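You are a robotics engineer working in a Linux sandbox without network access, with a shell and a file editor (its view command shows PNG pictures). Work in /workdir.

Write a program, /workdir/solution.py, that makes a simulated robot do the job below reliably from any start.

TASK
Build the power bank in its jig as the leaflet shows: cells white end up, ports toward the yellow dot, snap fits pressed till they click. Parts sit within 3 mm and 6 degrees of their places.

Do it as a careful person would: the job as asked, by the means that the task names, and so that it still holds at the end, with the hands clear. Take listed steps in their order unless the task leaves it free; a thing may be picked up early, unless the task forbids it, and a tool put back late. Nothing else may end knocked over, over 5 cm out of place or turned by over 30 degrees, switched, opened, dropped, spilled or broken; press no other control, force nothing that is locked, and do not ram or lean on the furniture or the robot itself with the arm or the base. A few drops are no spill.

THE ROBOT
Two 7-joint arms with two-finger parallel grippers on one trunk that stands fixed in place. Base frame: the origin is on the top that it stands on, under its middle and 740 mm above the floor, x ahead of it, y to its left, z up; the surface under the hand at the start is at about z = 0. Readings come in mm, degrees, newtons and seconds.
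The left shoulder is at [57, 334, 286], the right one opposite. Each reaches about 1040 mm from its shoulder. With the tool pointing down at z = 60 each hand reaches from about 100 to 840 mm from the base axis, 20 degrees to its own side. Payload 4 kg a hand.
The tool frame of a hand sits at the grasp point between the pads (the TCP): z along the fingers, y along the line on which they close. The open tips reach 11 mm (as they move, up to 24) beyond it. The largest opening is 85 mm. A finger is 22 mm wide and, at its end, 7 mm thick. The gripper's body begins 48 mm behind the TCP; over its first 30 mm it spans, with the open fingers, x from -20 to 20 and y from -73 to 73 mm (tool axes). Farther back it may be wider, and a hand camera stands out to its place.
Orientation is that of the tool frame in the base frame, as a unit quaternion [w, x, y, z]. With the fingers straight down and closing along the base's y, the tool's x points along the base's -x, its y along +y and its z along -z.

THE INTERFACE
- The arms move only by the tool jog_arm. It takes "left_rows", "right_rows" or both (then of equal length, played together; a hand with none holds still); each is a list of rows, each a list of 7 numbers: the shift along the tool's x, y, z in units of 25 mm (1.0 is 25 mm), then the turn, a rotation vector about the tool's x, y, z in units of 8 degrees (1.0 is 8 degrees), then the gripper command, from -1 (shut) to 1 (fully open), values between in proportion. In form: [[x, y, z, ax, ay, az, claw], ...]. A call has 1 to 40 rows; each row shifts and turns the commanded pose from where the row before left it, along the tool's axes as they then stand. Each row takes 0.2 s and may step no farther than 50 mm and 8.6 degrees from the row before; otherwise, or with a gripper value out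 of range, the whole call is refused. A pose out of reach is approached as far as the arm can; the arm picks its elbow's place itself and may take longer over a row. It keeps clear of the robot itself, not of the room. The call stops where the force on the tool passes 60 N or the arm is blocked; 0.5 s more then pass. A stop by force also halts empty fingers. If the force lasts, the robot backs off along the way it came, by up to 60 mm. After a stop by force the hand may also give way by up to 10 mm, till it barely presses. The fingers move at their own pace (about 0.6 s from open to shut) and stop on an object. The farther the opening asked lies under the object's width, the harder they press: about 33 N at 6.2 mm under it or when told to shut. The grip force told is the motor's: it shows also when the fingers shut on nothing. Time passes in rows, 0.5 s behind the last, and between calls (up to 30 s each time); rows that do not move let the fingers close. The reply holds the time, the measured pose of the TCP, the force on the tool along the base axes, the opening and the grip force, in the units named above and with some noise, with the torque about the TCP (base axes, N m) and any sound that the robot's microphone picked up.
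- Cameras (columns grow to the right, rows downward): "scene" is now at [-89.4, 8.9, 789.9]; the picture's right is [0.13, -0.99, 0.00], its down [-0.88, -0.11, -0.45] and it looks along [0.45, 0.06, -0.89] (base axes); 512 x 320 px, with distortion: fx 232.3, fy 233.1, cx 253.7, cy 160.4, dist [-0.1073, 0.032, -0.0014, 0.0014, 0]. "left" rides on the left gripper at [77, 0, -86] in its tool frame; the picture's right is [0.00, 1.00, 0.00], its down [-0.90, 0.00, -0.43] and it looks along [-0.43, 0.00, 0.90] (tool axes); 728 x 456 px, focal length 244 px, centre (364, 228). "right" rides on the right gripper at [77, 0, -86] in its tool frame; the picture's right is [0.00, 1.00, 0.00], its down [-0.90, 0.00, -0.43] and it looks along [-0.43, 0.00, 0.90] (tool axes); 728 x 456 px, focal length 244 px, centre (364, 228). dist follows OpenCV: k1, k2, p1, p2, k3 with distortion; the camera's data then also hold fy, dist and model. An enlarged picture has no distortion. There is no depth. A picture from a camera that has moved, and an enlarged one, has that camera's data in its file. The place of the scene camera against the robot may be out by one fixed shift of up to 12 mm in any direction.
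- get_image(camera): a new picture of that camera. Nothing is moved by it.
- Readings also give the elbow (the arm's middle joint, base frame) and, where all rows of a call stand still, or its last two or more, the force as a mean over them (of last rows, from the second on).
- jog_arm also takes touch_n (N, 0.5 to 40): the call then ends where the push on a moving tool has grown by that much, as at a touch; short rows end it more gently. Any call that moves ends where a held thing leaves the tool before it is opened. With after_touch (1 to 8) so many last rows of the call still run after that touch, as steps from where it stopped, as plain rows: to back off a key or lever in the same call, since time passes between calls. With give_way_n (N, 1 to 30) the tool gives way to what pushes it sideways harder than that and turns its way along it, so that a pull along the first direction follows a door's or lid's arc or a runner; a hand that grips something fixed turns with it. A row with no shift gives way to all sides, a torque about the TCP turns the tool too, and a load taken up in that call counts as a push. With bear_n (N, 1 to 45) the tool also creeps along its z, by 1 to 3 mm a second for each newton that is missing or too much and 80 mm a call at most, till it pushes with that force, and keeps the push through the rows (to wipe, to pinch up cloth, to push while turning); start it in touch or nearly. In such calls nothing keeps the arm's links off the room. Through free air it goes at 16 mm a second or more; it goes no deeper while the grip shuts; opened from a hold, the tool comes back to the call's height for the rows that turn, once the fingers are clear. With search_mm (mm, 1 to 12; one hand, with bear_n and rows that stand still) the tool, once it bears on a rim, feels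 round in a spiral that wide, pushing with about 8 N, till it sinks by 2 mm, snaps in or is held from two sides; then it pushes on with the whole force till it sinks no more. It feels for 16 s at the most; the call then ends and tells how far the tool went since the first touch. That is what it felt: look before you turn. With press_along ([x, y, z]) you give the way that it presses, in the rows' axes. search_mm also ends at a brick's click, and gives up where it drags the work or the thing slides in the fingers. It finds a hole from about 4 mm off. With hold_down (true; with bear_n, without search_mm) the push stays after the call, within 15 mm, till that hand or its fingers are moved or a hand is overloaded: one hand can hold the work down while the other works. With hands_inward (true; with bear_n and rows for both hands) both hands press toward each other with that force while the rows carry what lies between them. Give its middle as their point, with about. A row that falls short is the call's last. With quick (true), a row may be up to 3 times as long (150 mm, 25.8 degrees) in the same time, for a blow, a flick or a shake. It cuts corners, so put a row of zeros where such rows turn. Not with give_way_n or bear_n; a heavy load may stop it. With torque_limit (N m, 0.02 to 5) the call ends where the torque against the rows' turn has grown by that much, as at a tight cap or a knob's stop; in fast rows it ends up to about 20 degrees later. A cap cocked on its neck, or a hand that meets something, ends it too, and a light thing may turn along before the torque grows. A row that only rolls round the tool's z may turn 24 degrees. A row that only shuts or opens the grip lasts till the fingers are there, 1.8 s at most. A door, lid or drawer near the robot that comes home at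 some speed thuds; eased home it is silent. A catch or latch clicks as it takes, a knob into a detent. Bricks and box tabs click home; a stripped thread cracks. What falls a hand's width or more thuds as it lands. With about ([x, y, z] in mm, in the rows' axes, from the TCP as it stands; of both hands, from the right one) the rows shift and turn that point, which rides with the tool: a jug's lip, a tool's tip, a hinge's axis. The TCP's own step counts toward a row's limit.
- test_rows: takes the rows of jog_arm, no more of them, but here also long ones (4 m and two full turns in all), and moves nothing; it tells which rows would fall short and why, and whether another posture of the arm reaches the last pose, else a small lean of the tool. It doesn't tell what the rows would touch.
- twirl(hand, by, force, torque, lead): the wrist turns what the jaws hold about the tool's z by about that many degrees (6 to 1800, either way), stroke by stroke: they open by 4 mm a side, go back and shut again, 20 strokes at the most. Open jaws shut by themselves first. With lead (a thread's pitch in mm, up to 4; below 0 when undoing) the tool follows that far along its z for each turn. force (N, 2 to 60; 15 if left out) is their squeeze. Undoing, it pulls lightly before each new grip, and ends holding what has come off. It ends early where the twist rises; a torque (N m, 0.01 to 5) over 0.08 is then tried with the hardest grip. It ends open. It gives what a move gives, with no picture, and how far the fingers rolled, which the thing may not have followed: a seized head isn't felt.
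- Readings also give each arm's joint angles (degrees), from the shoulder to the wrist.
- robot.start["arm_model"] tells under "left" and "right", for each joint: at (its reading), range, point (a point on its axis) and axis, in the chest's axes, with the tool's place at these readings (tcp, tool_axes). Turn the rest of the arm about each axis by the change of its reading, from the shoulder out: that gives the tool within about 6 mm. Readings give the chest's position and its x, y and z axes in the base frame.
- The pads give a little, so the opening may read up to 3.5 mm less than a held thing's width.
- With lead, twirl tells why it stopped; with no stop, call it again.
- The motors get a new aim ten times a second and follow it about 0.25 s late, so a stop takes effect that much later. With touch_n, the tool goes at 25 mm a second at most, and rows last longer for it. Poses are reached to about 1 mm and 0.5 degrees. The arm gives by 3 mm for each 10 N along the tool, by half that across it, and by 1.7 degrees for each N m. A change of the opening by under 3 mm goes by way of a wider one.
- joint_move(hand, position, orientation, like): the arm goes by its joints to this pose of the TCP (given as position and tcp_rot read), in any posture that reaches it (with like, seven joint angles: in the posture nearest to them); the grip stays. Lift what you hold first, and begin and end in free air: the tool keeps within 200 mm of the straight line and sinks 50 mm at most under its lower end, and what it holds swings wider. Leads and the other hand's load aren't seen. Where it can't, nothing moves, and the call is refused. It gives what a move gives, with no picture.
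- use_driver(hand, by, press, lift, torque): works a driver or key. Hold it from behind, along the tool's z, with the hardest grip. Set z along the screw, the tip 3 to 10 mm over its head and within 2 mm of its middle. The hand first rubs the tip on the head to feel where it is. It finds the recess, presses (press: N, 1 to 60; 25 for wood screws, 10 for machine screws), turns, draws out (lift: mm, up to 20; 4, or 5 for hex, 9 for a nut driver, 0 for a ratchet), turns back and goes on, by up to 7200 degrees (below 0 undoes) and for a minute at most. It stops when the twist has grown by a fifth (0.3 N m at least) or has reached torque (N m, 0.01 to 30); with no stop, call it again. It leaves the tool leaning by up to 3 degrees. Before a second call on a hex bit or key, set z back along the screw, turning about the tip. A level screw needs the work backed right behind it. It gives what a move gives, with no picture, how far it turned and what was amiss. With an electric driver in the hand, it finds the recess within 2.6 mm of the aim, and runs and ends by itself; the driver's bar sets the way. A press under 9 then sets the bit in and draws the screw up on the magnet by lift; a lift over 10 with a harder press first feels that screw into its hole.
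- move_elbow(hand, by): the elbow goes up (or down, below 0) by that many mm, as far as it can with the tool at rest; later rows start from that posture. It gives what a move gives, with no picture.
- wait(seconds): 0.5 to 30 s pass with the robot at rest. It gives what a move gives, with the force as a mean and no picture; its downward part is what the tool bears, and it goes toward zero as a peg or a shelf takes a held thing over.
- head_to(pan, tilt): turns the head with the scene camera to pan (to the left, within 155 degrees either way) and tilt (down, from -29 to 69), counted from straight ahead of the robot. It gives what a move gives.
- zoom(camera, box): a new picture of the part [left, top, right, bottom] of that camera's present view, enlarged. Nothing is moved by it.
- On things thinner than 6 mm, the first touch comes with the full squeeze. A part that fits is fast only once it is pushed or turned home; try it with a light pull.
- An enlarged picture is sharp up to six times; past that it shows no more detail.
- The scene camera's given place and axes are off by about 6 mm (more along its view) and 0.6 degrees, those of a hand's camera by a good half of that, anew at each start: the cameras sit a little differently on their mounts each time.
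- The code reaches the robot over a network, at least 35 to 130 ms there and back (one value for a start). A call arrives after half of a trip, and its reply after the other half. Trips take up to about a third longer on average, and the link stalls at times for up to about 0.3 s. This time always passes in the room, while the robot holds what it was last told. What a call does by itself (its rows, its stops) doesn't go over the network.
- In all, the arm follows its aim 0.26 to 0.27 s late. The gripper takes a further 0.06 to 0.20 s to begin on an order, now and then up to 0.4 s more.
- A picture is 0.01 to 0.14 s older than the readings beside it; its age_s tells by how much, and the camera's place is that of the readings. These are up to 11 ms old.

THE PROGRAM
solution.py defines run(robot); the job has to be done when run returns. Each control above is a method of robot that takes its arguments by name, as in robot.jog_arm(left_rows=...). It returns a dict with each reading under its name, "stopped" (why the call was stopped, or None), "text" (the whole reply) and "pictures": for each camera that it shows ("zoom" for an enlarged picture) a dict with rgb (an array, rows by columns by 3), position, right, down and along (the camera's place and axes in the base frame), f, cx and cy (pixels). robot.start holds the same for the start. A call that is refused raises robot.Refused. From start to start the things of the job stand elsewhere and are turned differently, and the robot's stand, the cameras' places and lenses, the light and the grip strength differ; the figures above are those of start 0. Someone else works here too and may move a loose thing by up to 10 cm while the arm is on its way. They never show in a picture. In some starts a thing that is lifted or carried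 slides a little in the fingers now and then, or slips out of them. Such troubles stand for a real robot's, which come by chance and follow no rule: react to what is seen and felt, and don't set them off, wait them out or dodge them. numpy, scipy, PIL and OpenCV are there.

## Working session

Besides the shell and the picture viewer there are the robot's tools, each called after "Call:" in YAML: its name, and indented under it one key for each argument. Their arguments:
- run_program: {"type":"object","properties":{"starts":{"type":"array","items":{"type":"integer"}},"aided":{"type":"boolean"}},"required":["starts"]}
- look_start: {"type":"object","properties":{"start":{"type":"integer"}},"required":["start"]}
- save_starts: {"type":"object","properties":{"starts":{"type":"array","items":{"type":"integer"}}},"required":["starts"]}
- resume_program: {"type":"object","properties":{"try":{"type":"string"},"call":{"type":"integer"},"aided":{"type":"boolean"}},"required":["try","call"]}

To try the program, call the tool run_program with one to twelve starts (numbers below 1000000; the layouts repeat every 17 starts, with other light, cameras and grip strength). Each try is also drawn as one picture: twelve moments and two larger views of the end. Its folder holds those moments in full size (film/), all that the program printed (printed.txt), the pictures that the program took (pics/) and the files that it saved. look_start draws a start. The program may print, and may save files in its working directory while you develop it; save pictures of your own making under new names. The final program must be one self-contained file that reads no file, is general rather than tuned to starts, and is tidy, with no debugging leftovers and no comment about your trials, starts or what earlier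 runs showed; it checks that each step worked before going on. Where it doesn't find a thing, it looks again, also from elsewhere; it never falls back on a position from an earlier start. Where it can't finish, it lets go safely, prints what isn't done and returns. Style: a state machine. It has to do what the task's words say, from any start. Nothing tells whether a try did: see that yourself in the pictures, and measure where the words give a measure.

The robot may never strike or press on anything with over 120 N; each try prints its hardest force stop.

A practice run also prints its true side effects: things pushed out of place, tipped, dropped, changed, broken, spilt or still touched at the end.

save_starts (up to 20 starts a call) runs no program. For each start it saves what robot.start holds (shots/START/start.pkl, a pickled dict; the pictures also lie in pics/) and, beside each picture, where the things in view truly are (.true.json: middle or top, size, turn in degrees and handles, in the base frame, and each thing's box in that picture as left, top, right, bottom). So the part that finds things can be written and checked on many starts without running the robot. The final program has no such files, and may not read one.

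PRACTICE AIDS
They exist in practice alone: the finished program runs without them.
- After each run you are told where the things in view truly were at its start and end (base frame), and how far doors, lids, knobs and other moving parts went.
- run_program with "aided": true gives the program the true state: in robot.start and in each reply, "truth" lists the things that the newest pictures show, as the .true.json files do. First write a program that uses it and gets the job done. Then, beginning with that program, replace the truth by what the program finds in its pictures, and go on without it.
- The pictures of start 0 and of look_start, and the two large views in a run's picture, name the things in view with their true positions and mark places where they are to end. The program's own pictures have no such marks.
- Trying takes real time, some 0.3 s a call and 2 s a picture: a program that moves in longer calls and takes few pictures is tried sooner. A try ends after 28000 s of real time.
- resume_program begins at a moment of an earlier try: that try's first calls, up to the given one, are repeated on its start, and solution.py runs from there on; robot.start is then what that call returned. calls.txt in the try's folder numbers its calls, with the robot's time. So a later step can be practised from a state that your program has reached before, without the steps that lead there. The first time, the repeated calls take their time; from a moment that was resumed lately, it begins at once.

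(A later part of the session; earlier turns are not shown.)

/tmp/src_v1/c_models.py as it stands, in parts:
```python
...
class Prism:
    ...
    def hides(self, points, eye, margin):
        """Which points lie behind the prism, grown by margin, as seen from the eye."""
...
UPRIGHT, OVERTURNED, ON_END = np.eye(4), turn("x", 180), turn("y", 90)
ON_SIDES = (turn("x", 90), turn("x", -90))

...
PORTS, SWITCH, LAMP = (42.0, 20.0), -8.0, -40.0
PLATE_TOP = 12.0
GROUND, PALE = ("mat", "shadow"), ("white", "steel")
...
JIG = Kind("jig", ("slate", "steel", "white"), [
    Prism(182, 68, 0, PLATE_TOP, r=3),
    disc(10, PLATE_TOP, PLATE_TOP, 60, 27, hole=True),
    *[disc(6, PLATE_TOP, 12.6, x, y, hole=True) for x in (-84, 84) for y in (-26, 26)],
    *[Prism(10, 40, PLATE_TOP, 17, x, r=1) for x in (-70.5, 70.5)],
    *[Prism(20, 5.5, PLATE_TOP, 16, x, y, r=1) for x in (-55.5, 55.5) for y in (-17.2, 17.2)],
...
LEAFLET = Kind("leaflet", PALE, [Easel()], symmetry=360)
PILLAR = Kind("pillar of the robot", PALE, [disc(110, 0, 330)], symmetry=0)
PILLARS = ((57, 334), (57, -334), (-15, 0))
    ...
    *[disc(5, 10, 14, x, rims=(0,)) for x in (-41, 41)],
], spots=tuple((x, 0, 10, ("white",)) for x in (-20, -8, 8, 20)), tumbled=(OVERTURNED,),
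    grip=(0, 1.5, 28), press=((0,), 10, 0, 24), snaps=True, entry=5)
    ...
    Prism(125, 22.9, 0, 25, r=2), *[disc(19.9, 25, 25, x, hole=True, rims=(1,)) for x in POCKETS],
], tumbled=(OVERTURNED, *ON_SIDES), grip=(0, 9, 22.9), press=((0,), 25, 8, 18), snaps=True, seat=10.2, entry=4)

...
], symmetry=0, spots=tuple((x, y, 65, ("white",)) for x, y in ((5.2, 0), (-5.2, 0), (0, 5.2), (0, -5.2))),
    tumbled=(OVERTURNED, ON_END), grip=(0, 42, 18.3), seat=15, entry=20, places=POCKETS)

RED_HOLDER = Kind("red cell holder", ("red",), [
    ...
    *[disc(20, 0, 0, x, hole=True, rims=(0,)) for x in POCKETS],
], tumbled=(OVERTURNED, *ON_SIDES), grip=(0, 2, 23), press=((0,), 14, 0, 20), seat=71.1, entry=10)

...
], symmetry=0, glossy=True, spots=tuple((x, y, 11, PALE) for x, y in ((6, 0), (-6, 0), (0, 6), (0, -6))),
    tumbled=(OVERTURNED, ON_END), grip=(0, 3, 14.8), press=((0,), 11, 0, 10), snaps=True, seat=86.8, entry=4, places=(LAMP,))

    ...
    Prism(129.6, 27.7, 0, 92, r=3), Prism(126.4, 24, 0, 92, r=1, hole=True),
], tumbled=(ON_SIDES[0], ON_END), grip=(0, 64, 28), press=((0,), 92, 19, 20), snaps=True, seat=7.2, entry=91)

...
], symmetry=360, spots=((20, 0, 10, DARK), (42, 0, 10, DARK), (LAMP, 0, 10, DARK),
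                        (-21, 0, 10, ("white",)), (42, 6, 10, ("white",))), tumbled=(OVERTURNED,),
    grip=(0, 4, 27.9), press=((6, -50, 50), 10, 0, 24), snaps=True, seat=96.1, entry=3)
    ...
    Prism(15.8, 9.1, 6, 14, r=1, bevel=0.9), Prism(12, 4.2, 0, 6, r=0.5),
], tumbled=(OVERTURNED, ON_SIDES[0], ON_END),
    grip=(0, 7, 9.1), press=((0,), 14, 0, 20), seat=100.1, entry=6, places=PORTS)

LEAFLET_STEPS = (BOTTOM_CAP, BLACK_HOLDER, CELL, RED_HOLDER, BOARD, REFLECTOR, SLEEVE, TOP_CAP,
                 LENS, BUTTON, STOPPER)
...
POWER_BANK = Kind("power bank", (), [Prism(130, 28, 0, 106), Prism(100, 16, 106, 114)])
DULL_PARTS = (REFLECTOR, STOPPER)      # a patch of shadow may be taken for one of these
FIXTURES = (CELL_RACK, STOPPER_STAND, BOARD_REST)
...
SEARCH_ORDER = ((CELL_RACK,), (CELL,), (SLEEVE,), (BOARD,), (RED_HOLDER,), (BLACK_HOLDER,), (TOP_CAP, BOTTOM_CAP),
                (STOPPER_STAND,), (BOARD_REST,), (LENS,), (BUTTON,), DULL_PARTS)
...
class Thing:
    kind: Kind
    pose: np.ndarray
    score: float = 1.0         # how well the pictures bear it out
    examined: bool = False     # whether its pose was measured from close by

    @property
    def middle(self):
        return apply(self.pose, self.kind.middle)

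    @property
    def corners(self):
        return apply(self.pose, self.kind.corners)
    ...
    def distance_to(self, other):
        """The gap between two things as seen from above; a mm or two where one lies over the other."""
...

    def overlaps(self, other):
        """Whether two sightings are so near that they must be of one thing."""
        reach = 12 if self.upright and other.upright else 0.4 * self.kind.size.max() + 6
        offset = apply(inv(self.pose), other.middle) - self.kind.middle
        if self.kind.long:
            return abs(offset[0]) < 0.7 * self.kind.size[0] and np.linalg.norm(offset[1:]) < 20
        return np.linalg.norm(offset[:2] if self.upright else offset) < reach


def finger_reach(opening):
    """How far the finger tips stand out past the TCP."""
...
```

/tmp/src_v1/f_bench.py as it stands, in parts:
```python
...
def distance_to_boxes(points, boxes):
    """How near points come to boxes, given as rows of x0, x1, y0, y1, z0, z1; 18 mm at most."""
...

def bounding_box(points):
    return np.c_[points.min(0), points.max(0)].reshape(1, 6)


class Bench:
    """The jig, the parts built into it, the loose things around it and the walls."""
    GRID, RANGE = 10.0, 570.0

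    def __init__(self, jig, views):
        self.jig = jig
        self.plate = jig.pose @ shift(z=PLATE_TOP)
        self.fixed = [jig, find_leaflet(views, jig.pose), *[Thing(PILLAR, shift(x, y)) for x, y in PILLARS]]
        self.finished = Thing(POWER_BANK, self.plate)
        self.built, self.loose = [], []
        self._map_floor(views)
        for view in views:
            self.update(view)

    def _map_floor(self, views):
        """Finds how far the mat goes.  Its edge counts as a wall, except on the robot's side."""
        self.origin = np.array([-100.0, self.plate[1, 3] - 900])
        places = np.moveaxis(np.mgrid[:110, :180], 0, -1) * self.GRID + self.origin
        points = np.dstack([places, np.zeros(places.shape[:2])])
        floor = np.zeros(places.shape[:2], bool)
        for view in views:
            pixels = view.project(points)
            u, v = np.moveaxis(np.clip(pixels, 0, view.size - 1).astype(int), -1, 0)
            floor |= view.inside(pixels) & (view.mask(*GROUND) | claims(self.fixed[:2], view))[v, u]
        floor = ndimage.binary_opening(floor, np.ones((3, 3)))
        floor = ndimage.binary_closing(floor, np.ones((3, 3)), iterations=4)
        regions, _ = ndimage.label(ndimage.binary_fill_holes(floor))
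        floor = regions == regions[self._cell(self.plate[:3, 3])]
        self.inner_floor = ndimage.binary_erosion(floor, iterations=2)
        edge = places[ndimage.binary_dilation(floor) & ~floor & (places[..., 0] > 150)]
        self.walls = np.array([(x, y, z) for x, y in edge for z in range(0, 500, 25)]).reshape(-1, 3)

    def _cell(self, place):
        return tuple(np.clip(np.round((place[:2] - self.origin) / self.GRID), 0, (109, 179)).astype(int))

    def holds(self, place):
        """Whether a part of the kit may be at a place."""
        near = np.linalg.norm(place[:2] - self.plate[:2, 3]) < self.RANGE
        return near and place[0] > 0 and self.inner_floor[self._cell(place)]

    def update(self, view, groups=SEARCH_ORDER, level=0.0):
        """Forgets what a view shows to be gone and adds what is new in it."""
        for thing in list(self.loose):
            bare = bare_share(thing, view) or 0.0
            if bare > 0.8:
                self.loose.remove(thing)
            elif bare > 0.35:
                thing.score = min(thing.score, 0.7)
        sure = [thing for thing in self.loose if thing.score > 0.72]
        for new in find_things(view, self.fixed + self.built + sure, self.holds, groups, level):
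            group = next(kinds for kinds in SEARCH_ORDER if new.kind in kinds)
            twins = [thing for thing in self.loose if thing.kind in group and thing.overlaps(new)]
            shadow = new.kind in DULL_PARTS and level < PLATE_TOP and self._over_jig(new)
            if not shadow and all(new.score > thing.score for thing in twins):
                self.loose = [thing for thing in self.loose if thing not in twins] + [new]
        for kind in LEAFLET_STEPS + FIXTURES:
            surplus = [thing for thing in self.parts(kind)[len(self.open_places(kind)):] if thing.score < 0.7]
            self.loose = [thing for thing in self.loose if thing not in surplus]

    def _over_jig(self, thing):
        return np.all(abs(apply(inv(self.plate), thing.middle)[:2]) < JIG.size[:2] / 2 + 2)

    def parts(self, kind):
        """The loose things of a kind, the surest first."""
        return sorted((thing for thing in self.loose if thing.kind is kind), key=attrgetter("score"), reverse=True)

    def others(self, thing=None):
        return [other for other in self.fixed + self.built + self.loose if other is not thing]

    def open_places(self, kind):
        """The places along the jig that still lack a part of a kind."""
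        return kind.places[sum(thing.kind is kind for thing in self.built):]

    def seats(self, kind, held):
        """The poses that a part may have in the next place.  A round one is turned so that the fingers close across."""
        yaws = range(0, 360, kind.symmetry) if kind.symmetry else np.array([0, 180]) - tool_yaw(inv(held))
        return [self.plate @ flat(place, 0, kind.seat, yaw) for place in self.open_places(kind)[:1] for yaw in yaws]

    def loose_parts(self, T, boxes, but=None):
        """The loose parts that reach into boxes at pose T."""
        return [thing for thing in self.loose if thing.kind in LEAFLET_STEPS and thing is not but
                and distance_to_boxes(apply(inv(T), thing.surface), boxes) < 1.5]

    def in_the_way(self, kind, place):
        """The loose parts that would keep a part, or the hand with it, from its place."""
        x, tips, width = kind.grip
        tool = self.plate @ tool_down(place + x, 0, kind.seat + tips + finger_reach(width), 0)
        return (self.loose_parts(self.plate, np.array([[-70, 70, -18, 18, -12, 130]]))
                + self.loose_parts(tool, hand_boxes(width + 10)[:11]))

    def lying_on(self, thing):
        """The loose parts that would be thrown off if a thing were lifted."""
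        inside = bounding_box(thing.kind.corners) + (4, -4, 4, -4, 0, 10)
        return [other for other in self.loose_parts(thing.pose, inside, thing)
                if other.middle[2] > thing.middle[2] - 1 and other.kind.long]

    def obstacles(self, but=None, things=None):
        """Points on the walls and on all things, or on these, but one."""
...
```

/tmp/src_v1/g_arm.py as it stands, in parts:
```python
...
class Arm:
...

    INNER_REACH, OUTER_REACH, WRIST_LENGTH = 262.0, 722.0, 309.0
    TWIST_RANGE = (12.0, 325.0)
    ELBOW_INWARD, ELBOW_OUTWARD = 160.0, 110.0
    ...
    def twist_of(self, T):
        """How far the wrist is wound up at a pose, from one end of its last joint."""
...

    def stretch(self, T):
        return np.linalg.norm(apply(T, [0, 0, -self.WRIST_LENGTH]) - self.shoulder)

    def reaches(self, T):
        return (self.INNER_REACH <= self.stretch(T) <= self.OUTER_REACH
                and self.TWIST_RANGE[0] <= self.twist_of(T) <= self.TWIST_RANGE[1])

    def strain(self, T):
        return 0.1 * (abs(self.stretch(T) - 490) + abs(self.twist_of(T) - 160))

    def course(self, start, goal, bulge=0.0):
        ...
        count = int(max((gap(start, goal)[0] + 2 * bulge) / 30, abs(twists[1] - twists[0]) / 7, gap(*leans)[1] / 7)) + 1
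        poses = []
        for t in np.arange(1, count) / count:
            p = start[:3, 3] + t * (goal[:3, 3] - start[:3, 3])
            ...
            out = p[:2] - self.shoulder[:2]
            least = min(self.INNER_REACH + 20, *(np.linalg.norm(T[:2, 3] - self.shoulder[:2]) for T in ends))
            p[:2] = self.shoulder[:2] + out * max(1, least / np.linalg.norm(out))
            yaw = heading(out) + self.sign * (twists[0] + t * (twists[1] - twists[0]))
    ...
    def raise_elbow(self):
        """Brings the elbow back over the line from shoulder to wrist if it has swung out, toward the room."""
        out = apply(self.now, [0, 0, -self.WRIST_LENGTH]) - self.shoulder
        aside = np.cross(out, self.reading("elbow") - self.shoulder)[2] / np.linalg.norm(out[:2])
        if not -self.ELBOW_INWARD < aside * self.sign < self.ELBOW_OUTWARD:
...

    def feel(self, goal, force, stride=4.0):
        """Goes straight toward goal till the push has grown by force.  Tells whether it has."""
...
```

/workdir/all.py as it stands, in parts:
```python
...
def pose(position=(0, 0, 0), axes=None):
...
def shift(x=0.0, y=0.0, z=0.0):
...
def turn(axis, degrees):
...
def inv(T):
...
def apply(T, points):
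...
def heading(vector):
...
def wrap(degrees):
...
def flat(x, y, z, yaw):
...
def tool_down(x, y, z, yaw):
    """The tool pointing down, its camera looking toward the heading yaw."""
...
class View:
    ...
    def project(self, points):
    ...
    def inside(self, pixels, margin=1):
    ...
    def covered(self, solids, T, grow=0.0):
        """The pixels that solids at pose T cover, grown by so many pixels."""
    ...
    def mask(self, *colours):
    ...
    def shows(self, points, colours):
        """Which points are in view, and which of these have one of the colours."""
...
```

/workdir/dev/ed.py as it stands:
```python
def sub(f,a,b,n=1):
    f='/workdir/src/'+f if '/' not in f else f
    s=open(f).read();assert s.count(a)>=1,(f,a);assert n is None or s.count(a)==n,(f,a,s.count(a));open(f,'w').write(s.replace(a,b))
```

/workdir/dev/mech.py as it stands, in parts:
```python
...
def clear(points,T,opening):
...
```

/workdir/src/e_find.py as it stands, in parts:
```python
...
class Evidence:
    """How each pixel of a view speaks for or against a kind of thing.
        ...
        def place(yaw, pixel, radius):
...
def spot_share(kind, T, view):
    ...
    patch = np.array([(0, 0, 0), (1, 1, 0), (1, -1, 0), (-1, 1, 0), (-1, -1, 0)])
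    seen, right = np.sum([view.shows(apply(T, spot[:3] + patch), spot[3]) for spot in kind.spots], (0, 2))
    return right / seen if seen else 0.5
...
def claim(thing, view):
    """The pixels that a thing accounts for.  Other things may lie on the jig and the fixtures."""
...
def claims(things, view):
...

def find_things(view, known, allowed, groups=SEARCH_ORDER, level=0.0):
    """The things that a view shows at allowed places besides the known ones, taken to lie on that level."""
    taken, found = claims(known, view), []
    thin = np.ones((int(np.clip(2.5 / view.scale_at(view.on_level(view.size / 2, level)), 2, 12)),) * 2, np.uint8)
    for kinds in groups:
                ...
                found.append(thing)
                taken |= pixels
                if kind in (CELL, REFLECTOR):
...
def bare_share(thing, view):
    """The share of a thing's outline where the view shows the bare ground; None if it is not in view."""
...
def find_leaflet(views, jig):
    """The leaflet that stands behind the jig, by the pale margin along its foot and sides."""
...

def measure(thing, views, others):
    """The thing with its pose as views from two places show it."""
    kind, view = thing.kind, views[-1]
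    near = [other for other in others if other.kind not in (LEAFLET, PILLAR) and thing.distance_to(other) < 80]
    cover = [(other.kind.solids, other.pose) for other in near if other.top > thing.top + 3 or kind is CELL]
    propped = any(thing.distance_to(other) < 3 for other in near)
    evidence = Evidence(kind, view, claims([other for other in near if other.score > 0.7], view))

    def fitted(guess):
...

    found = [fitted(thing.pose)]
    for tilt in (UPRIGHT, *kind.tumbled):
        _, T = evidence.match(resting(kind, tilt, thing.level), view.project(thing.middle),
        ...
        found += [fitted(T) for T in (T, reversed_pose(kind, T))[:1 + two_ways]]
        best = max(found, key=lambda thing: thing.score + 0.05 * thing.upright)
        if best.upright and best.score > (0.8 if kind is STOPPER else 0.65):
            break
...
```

```bash
cd /workdir && cat > dev/x.py <<'EOF'
from ed import sub
f='c_models.py'
sub(f,'''for x in (-20, -8, 8, 20)), tumbled=(OVERTURNED,),''','''for x in (-20, -8, 8, 20)), tumbled=ROLLED,''')
sub(f,'''ON_SIDES = (turn("x", 90), turn("x", -90))''','''ON_SIDE = turn("x", 90)
ROLLED = (OVERTURNED, ON_SIDE, inv(ON_SIDE))''')
sub(f,'tumbled=(OVERTURNED, *ON_SIDES), grip=(0, 9, 22.9)','tumbled=ROLLED, grip=(0, 3, 22.9)')
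sub(f,'tumbled=(OVERTURNED, *ON_SIDES), grip=(0, 2, 23)','tumbled=ROLLED, grip=(0, 2, 23)')
sub(f,'grip=(0, 42, 18.3)','grip=(0, 30, 18.3)')
sub(f,'''    tumbled=(OVERTURNED, ON_END), grip=(0, 3, 14.8), press=((0,), 11, 0, 10), snaps=True, seat=86.8, entry=4, places=(LAMP,))''','''    tumbled=(OVERTURNED, ON_END),
    grip=(0, 2, 14.8), press=((0,), 11, 0, 10), snaps=True, seat=86.8, entry=4, places=(LAMP,))''')
sub(f,'tumbled=(ON_SIDES[0], ON_END), grip=(0, 64, 28)','tumbled=(ON_SIDE, ON_END), grip=(0, 56, 28)')
sub(f,'''(42, 6, 10, ("white",))), tumbled=(OVERTURNED,),''','''(42, 6, 10, ("white",))), tumbled=ROLLED,''')
sub(f,'tumbled=(OVERTURNED, ON_SIDES[0], ON_END)','tumbled=(OVERTURNED, ON_SIDE, ON_END)')
sub(f,'press=((0,), 14, 0, 20), seat=100.1','press=((0,), 14, 0, 20), snaps=True, seat=100.1')
sub(f,'''    examined: bool = False     # whether its pose was measured from close by''','''    examined: bool = False     # whether its pose was measured from close by, or given to it by the hand''')
sub(f,'''    def overlaps(self, other):''','''    def hidden_share(self, eye, others):
        """The share of it that taller things hide from an eye."""
        corners, hidden = self.corners, False
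        for other in others:
            if other.kind is not LEAFLET and other.top > corners[:, 2].max() + 10:
                points, local_eye = apply(inv(other.pose), corners), apply(inv(other.pose), eye)
                hidden = hidden | other.kind.solids[0].hides(points, local_eye, 1.0)
        return float(np.mean(hidden))

    def overlaps(self, other):''')

f='e_find.py'
sub(f,'''    seen, right = np.sum([view.shows(apply(T, spot[:3] + patch), spot[3]) for spot in kind.spots], (0, 2))''',
'''    shaded = PALE if T[2, 2] < 0.7 else ()
    seen, right = np.sum([view.shows(apply(T, spot[:3] + patch), spot[3] + shaded) for spot in kind.spots], (0, 2))''')
sub(f,'''def find_things(view, known, allowed, groups=SEARCH_ORDER, level=0.0):
    """The things that a view shows at allowed places besides the known ones, taken to lie on that level."""
    taken, found = claims(known, view), []
''','''def find_things(view, taken, allowed, groups, level):
    """The things that a view shows at allowed places outside the taken pixels, if they lie on that level."""
    found = []
''')
sub(f,'''                taken |= pixels''','''                taken = taken | pixels''')
sub(f,'''def measure(thing, views, others):
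    """The thing with its pose as views from two places show it."""
    kind, view = thing.kind, views[-1]
    near = [other for other in others if other.kind not in (LEAFLET, PILLAR) and thing.distance_to(other) < 80]
''','''def measure(thing, views, others, fallen=False):
    """The thing with its pose as views from two places show it.  One that has fallen may lie any way up."""
    kind = thing.kind
    near = [other for other in others if other.kind not in (LEAFLET, PILLAR) and thing.distance_to(other) < 80]
    views = sorted(views, key=lambda view: -round(thing.hidden_share(view.eye, near) * 3))
    view = views[-1]
''')
sub(f,'''    evidence = Evidence(kind, view, claims([other for other in near if other.score > 0.7], view))
''','''    beside = [other for other in near if other.score > 0.7 and other.top > thing.level + 3]
    evidence = Evidence(kind, view, claims(beside, view))
''')
sub(f,'''    found = [fitted(thing.pose)]
''','''    def merit(found):
        as_known = thing.examined and not thing.upright and found.pose[:3, 2] @ thing.pose[:3, 2] > 0.7
        return found.score + 0.05 * found.upright + 0.15 * as_known

    found = [fitted(thing.pose)]
''')
sub(f,'''        best = max(found, key=lambda thing: thing.score + 0.05 * thing.upright)
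        if best.upright and best.score''','''        best = max(found, key=merit)
        if best.upright and not fallen and best.score''')

f='f_bench.py'
sub(f,'''def bounding_box(points):''','''def box_points(boxes):
    """Points all through boxes, 10 mm apart at most."""
    axes = [[np.linspace(a, b, int((b - a) / 10) + 2) for a, b in box.reshape(3, 2)] for box in boxes]
    return np.concatenate([np.stack(np.meshgrid(*lines), -1).reshape(-1, 3) for lines in axes])


def bounding_box(points):''')
s=open('/workdir/src/'+f).read()
a=s.index('class Bench:');b=s.index('    def seats(self, kind, held):')
s=s[:a]+'''class Bench:
    """The jig, the parts built into it, the loose things around it and the walls."""
    GRID, FINE_GRID, EXTENT, RANGE = 10, 4, (1100, 1800), 570

    def __init__(self, jig, views):
        self.jig = jig
        self.plate = jig.pose @ shift(z=PLATE_TOP)
        self.fixed = [jig, find_leaflet(views, jig.pose), *[Thing(PILLAR, shift(x, y)) for x, y in PILLARS]]
        self.finished = Thing(POWER_BANK, self.plate)
        self.built, self.loose = [], []
        self.rejected = []         # sightings that a closer look did not bear out
        self.fallen = set()        # the kinds of which a part has left the fingers
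        self.origin = np.array([-100.0, self.plate[1, 3] - self.EXTENT[1] / 2])
        self._map_floor(views)
        for view in views:
            self.update(view)

    # The room

    def _places(self, grid):
        return np.moveaxis(np.mgrid[:self.EXTENT[0]:grid, :self.EXTENT[1]:grid], 0, -1) + self.origin

    def _cells(self, places, grid):
        cells = np.clip(np.round((places[..., :2] - self.origin) / grid), 0, np.divide(self.EXTENT, grid) - 1)
        return tuple(np.moveaxis(cells.astype(int), -1, 0))

    def _map_floor(self, views):
        """Finds how far the mat goes.  Its edge counts as a wall, except on the robot's side."""
        places = self._places(self.GRID)
        points = np.dstack([places, np.zeros(places.shape[:2])])
        floor = np.zeros(places.shape[:2], bool)
        for view in views:
            pixels = view.project(points)
            u, v = np.moveaxis(np.clip(pixels, 0, view.size - 1).astype(int), -1, 0)
            floor |= view.inside(pixels) & (view.mask(*GROUND) | claims(self.fixed[:2], view))[v, u]
        floor = ndimage.binary_opening(floor, np.ones((3, 3)))
        floor = ndimage.binary_closing(floor, np.ones((3, 3)), iterations=4)
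        regions, _ = ndimage.label(ndimage.binary_fill_holes(floor))
        floor = regions == regions[self._cells(self.plate[:3, 3], self.GRID)]
        self.inner_floor = ndimage.binary_erosion(floor, iterations=2)
        edge = places[ndimage.binary_dilation(floor) & ~floor & (places[..., 0] > 150)]
        arms = np.concatenate([PILLAR.solids[0].outline[::6] + place for place in PILLARS])
        self.walls = np.array([(x, y, z) for x, y in np.r_[edge, arms] for z in range(0, 700, 25)])

    def holds(self, place):
        """Whether a part of the kit may be at a place."""
        near = np.linalg.norm(place[:2] - self.plate[:2, 3]) < self.RANGE
        return near and place[0] > 0 and self.inner_floor[self._cells(place, self.GRID)]

    def obstacles(self, but=None, things=None):
        """Points on the walls and on all things, or on these, but one."""
        return np.concatenate([self.walls] + [thing.surface for thing in things or self.others() if thing is not but])

    def skyline(self, margin):
        """A function that tells how high points must be to pass all things by a margin."""
        grid, points = self.FINE_GRID, self.obstacles()
        unknown = abs(self._places(grid)[..., 1] - self.plate[1, 3]) > self.RANGE + 90
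        heights = np.float32(300 * unknown)
        np.maximum.at(heights, self._cells(points, grid), points[:, 2] + margin)
        heights = cv2.dilate(heights, cv2.getStructuringElement(cv2.MORPH_ELLIPSE, (margin // grid * 2 + 1,) * 2))
        return lambda points: heights[self._cells(points, grid)]

    def headroom(self, place):
        """How high a load passes over a place: above the parts that may have been moved there or are not yet found."""
        tops = [thing.top for thing in self.loose
                if np.linalg.norm(thing.corners[:, :2] - place[:2], axis=1).min() < 160]
        tops += [kind.size[2] for kind in LEAFLET_STEPS if len(self.parts(kind)) < len(self.open_places(kind))]
        return 12 + max([16] + tops)

    # What lies where

    def update(self, view):
        """Forgets what a view shows to be gone and adds what is new in it."""
        for thing in list(self.loose):
            bare = bare_share(thing, view) or 0.0
            if bare > 0.8:
                self.loose.remove(thing)
            elif bare > 0.35:
                thing.score = min(thing.score, 0.7)
        for kind in filter(self.open_places, [kind for kind in LEAFLET_STEPS if kind in self.fallen]):
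            self._look_on_jig(kind, view)
        groups = list(filter(None, (tuple(filter(self.open_places, kinds)) for kinds in SEARCH_ORDER)))
        for new in find_things(view, claims(self.fixed + self.built + self._sure(), view), self.holds, groups, 0.0):
            if new.kind not in DULL_PARTS or not self._within(JIG, new.middle):
                self._note(new)
        likely = self.likely_parts()
        self.loose = [thing for thing in self.loose if thing in likely or thing.score > 0.7
                      or thing.kind in FIXTURES and thing is self.parts(thing.kind)[0]]

    def _look_on_jig(self, kind, view):
        """Looks for a fallen part on top of what is built, and on the jig's plate."""
        alike = np.zeros_like(view.hand_mask)
        for thing in self.built:
            alike &= ~view.covered(thing.kind.solids, thing.pose)
            if set(thing.kind.colours) & set(kind.colours):
                alike |= claim(thing, view)
        due = next(filter(self.open_places, LEAFLET_STEPS))
        for base, level, taken in ((POWER_BANK, PLATE_TOP + due.seat + due.entry, alike),
                                   (JIG, PLATE_TOP, claims(self.fixed + self.built, view))):
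            taken = taken | claims(self._sure(), view)
            for new in find_things(view, taken, lambda place: self._within(base, place), [(kind,)], level):
                self._note(new)

    def _sure(self):
        return [thing for thing in self.loose if thing.score > 0.72 or thing.level >= PLATE_TOP - 0.1]

    def _within(self, base, place):
        return np.all(abs(apply(inv(self.plate), place)[:2]) < base.size[:2] / 2 + 2)

    def _note(self, new):
        """Takes a sighting in, unless there is a better one of that thing or it has twice come to nothing."""
        group = next(kinds for kinds in SEARCH_ORDER if new.kind in kinds)
        twins = [thing for thing in self.loose if thing.kind in group and thing.overlaps(new)]
        refuted = sum(thing.kind is new.kind and thing.overlaps(new) for thing in self.rejected) > 1
        if not refuted and all(new.score > thing.score for thing in twins):
            self.loose = [thing for thing in self.loose if thing not in twins] + [new]

    def reject(self, thing):
        self.loose = [other for other in self.loose if other is not thing]
        self.rejected.append(thing)

    def build_in(self, kind):
        self.built.append(Thing(kind, self.seat(kind)))
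        self.loose = [thing for thing in self.loose if self.open_places(thing.kind)]
        self.rejected.clear()

    def parts(self, kind):
        """The loose things of a kind, the surest first."""
        return sorted((thing for thing in self.loose if thing.kind is kind), key=attrgetter("score"), reverse=True)

    def likely_parts(self):
        """Of each kind of part the surest sightings, as many as are still to be built in."""
        return [thing for kind in LEAFLET_STEPS for thing in self.parts(kind)[:len(self.open_places(kind))]]

    def others(self, thing=None):
        return [other for other in self.fixed + self.built + self.loose if other is not thing]

    def open_places(self, kind):
        """The places along the jig that still lack a part of a kind."""
        return kind.places[sum(thing.kind is kind for thing in self.built):]

    def seat(self, kind):
        """The pose of a part in the next place for its kind."""
        return self.plate @ shift(self.open_places(kind)[0], 0, kind.seat)

    def is_seated(self, thing):
        kind, off = thing.kind, inv(self.seat(thing.kind)) @ thing.pose
        turned = abs(wrap(heading(off[:3, 0]) * 360 / kind.symmetry)) * kind.symmetry / 360 if kind.symmetry else 0
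        return np.linalg.norm(apply(off, kind.middle) - kind.middle) < 3.5 and off[2, 2] > 0.997 and turned < 4

'''+s[b:]
a=s.index('    def obstacles(self, but=None, things=None):',s.index('def lying_on'))
s=s[:a].rstrip()+'\n\n\n'
open('/workdir/src/'+f,'w').write(s)
sub(f,'''        return [self.plate @ flat(place, 0, kind.seat, yaw) for place in self.open_places(kind)[:1] for yaw in yaws]''','''        return [self.seat(kind) @ turn("z", yaw) for yaw in yaws]''')
sub(f,'''        return [thing for thing in self.loose if thing.kind in LEAFLET_STEPS and thing is not but
                and distance_to_boxes(apply(inv(T), thing.surface), boxes) < 1.5]''','''        return [thing for thing in self.likely_parts()
                if thing is not but and distance_to_boxes(apply(inv(T), thing.surface), boxes) < 1.5]''')
sub(f,'''    def in_the_way(self, kind, place):
        """The loose parts that would keep a part, or the hand with it, from its place."""
        x, tips, width = kind.grip
        tool = self.plate @ tool_down(place + x, 0, kind.seat + tips + finger_reach(width), 0)
''','''    def in_the_way(self, kind):
        """The loose parts that would keep a part, or the hand with it, from its place."""
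        x, tips, width = kind.grip
        tool = self.seat(kind) @ tool_down(x, 0, tips + finger_reach(width), 0)
''')

f='g_arm.py'
sub(f,'''    INNER_REACH, OUTER_REACH, WRIST_LENGTH = 262.0, 722.0, 309.0
''','''    INNER_REACH, OUTER_REACH = 262.0, 722.0
    UPPER_ARM, FOREARM, WRIST_LENGTH = 421.0, 314.0, 309.0
''')
sub(f,'''    def stretch(self, T):
        return np.linalg.norm(apply(T, [0, 0, -self.WRIST_LENGTH]) - self.shoulder)

    def reaches(self, T):
        return (self.INNER_REACH <= self.stretch(T) <= self.OUTER_REACH
                and self.TWIST_RANGE[0] <= self.twist_of(T) <= self.TWIST_RANGE[1])

    def strain(self, T):
        return 0.1 * (abs(self.stretch(T) - 490) + abs(self.twist_of(T) - 160))
''','''    def wrist(self, T):
        """Where the wrist is from the shoulder."""
        return T[:3, 3] - self.WRIST_LENGTH * T[:3, 2] - self.shoulder

    def reaches(self, T):
        """Whether a pose is in reach with the upper arm leaning forward; upright, the shoulder would flip over."""
        wrist = self.wrist(T)
        return (self.INNER_REACH <= np.linalg.norm(wrist) <= self.OUTER_REACH
                and np.linalg.norm(wrist - (0, 0, self.UPPER_ARM)) > self.FOREARM + 20
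                and self.TWIST_RANGE[0] <= self.twist_of(T) <= self.TWIST_RANGE[1])

    def strain(self, T):
        across = max(-self.sign * T[1, 3] - 60, 0)
        return 0.1 * (abs(np.linalg.norm(self.wrist(T)) - 490) + abs(self.twist_of(T) - 160)) + 0.25 * across
''')
sub(f,'''        poses = []
        for t in np.arange(1, count) / count:''','''        radii = [np.linalg.norm(T[:2, 3] - self.shoulder[:2]) for T in ends]
        poses = []
        for t in np.arange(1, count) / count:''')
sub(f,'''            least = min(self.INNER_REACH + 20, *(np.linalg.norm(T[:2, 3] - self.shoulder[:2]) for T in ends))
''','''            least = min(np.clip(200 + 0.55 * p[2], self.INNER_REACH + 20, 385), np.interp(t, (0, 1), radii))
''')
sub(f,'''        out = apply(self.now, [0, 0, -self.WRIST_LENGTH]) - self.shoulder
''','''        out = self.wrist(self.now)
''')
sub(f,'''    def feel(self, goal, force, stride=4.0):''','''    def lift(self, height):
        """Rises unless something holds the hand back.  Tells whether it came free."""
        return not self.feel(shift(z=height) @ self.aim, 8, 5)

    def feel(self, goal, force, stride=4.0):''')
EOF
timeout 60 python3 dev/x.py && tail -30 src/f_bench.py
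```

```text
    def is_seated(self, thing):
        kind, off = thing.kind, inv(self.seat(thing.kind)) @ thing.pose
        turned = abs(wrap(heading(off[:3, 0]) * 360 / kind.symmetry)) * kind.symmetry / 360 if kind.symmetry else 0
        return np.linalg.norm(apply(off, kind.middle) - kind.middle) < 3.5 and off[2, 2] > 0.997 and turned < 4

    def seats(self, kind, held):
        """The poses that a part may have in the next place.  A round one is turned so that the fingers close across."""
        yaws = range(0, 360, kind.symmetry) if kind.symmetry else np.array([0, 180]) - tool_yaw(inv(held))
        return [self.seat(kind) @ turn("z", yaw) for yaw in yaws]

    def loose_parts(self, T, boxes, but=None):
        """The loose parts that reach into boxes at pose T."""
        return [thing for thing in self.likely_parts()
                if thing is not but and distance_to_boxes(apply(inv(T), thing.surface), boxes) < 1.5]

    def in_the_way(self, kind):
        """The loose parts that would keep a part, or the hand with it, from its place."""
        x, tips, width = kind.grip
        tool = self.seat(kind) @ tool_down(x, 0, tips + finger_reach(width), 0)
        return (self.loose_parts(self.plate, np.array([[-70, 70, -18, 18, -12, 130]]))
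                + self.loose_parts(tool, hand_boxes(width + 10)[:11]))

    def lying_on(self, thing):
        """The loose parts that would be thrown off if a thing were lifted."""
        inside = bounding_box(thing.kind.corners) + (4, -4, 4, -4, 0, 10)
        return [other for other in self.loose_parts(thing.pose, inside, thing)
                if other.middle[2] > thing.middle[2] - 1 and other.kind.long]
```

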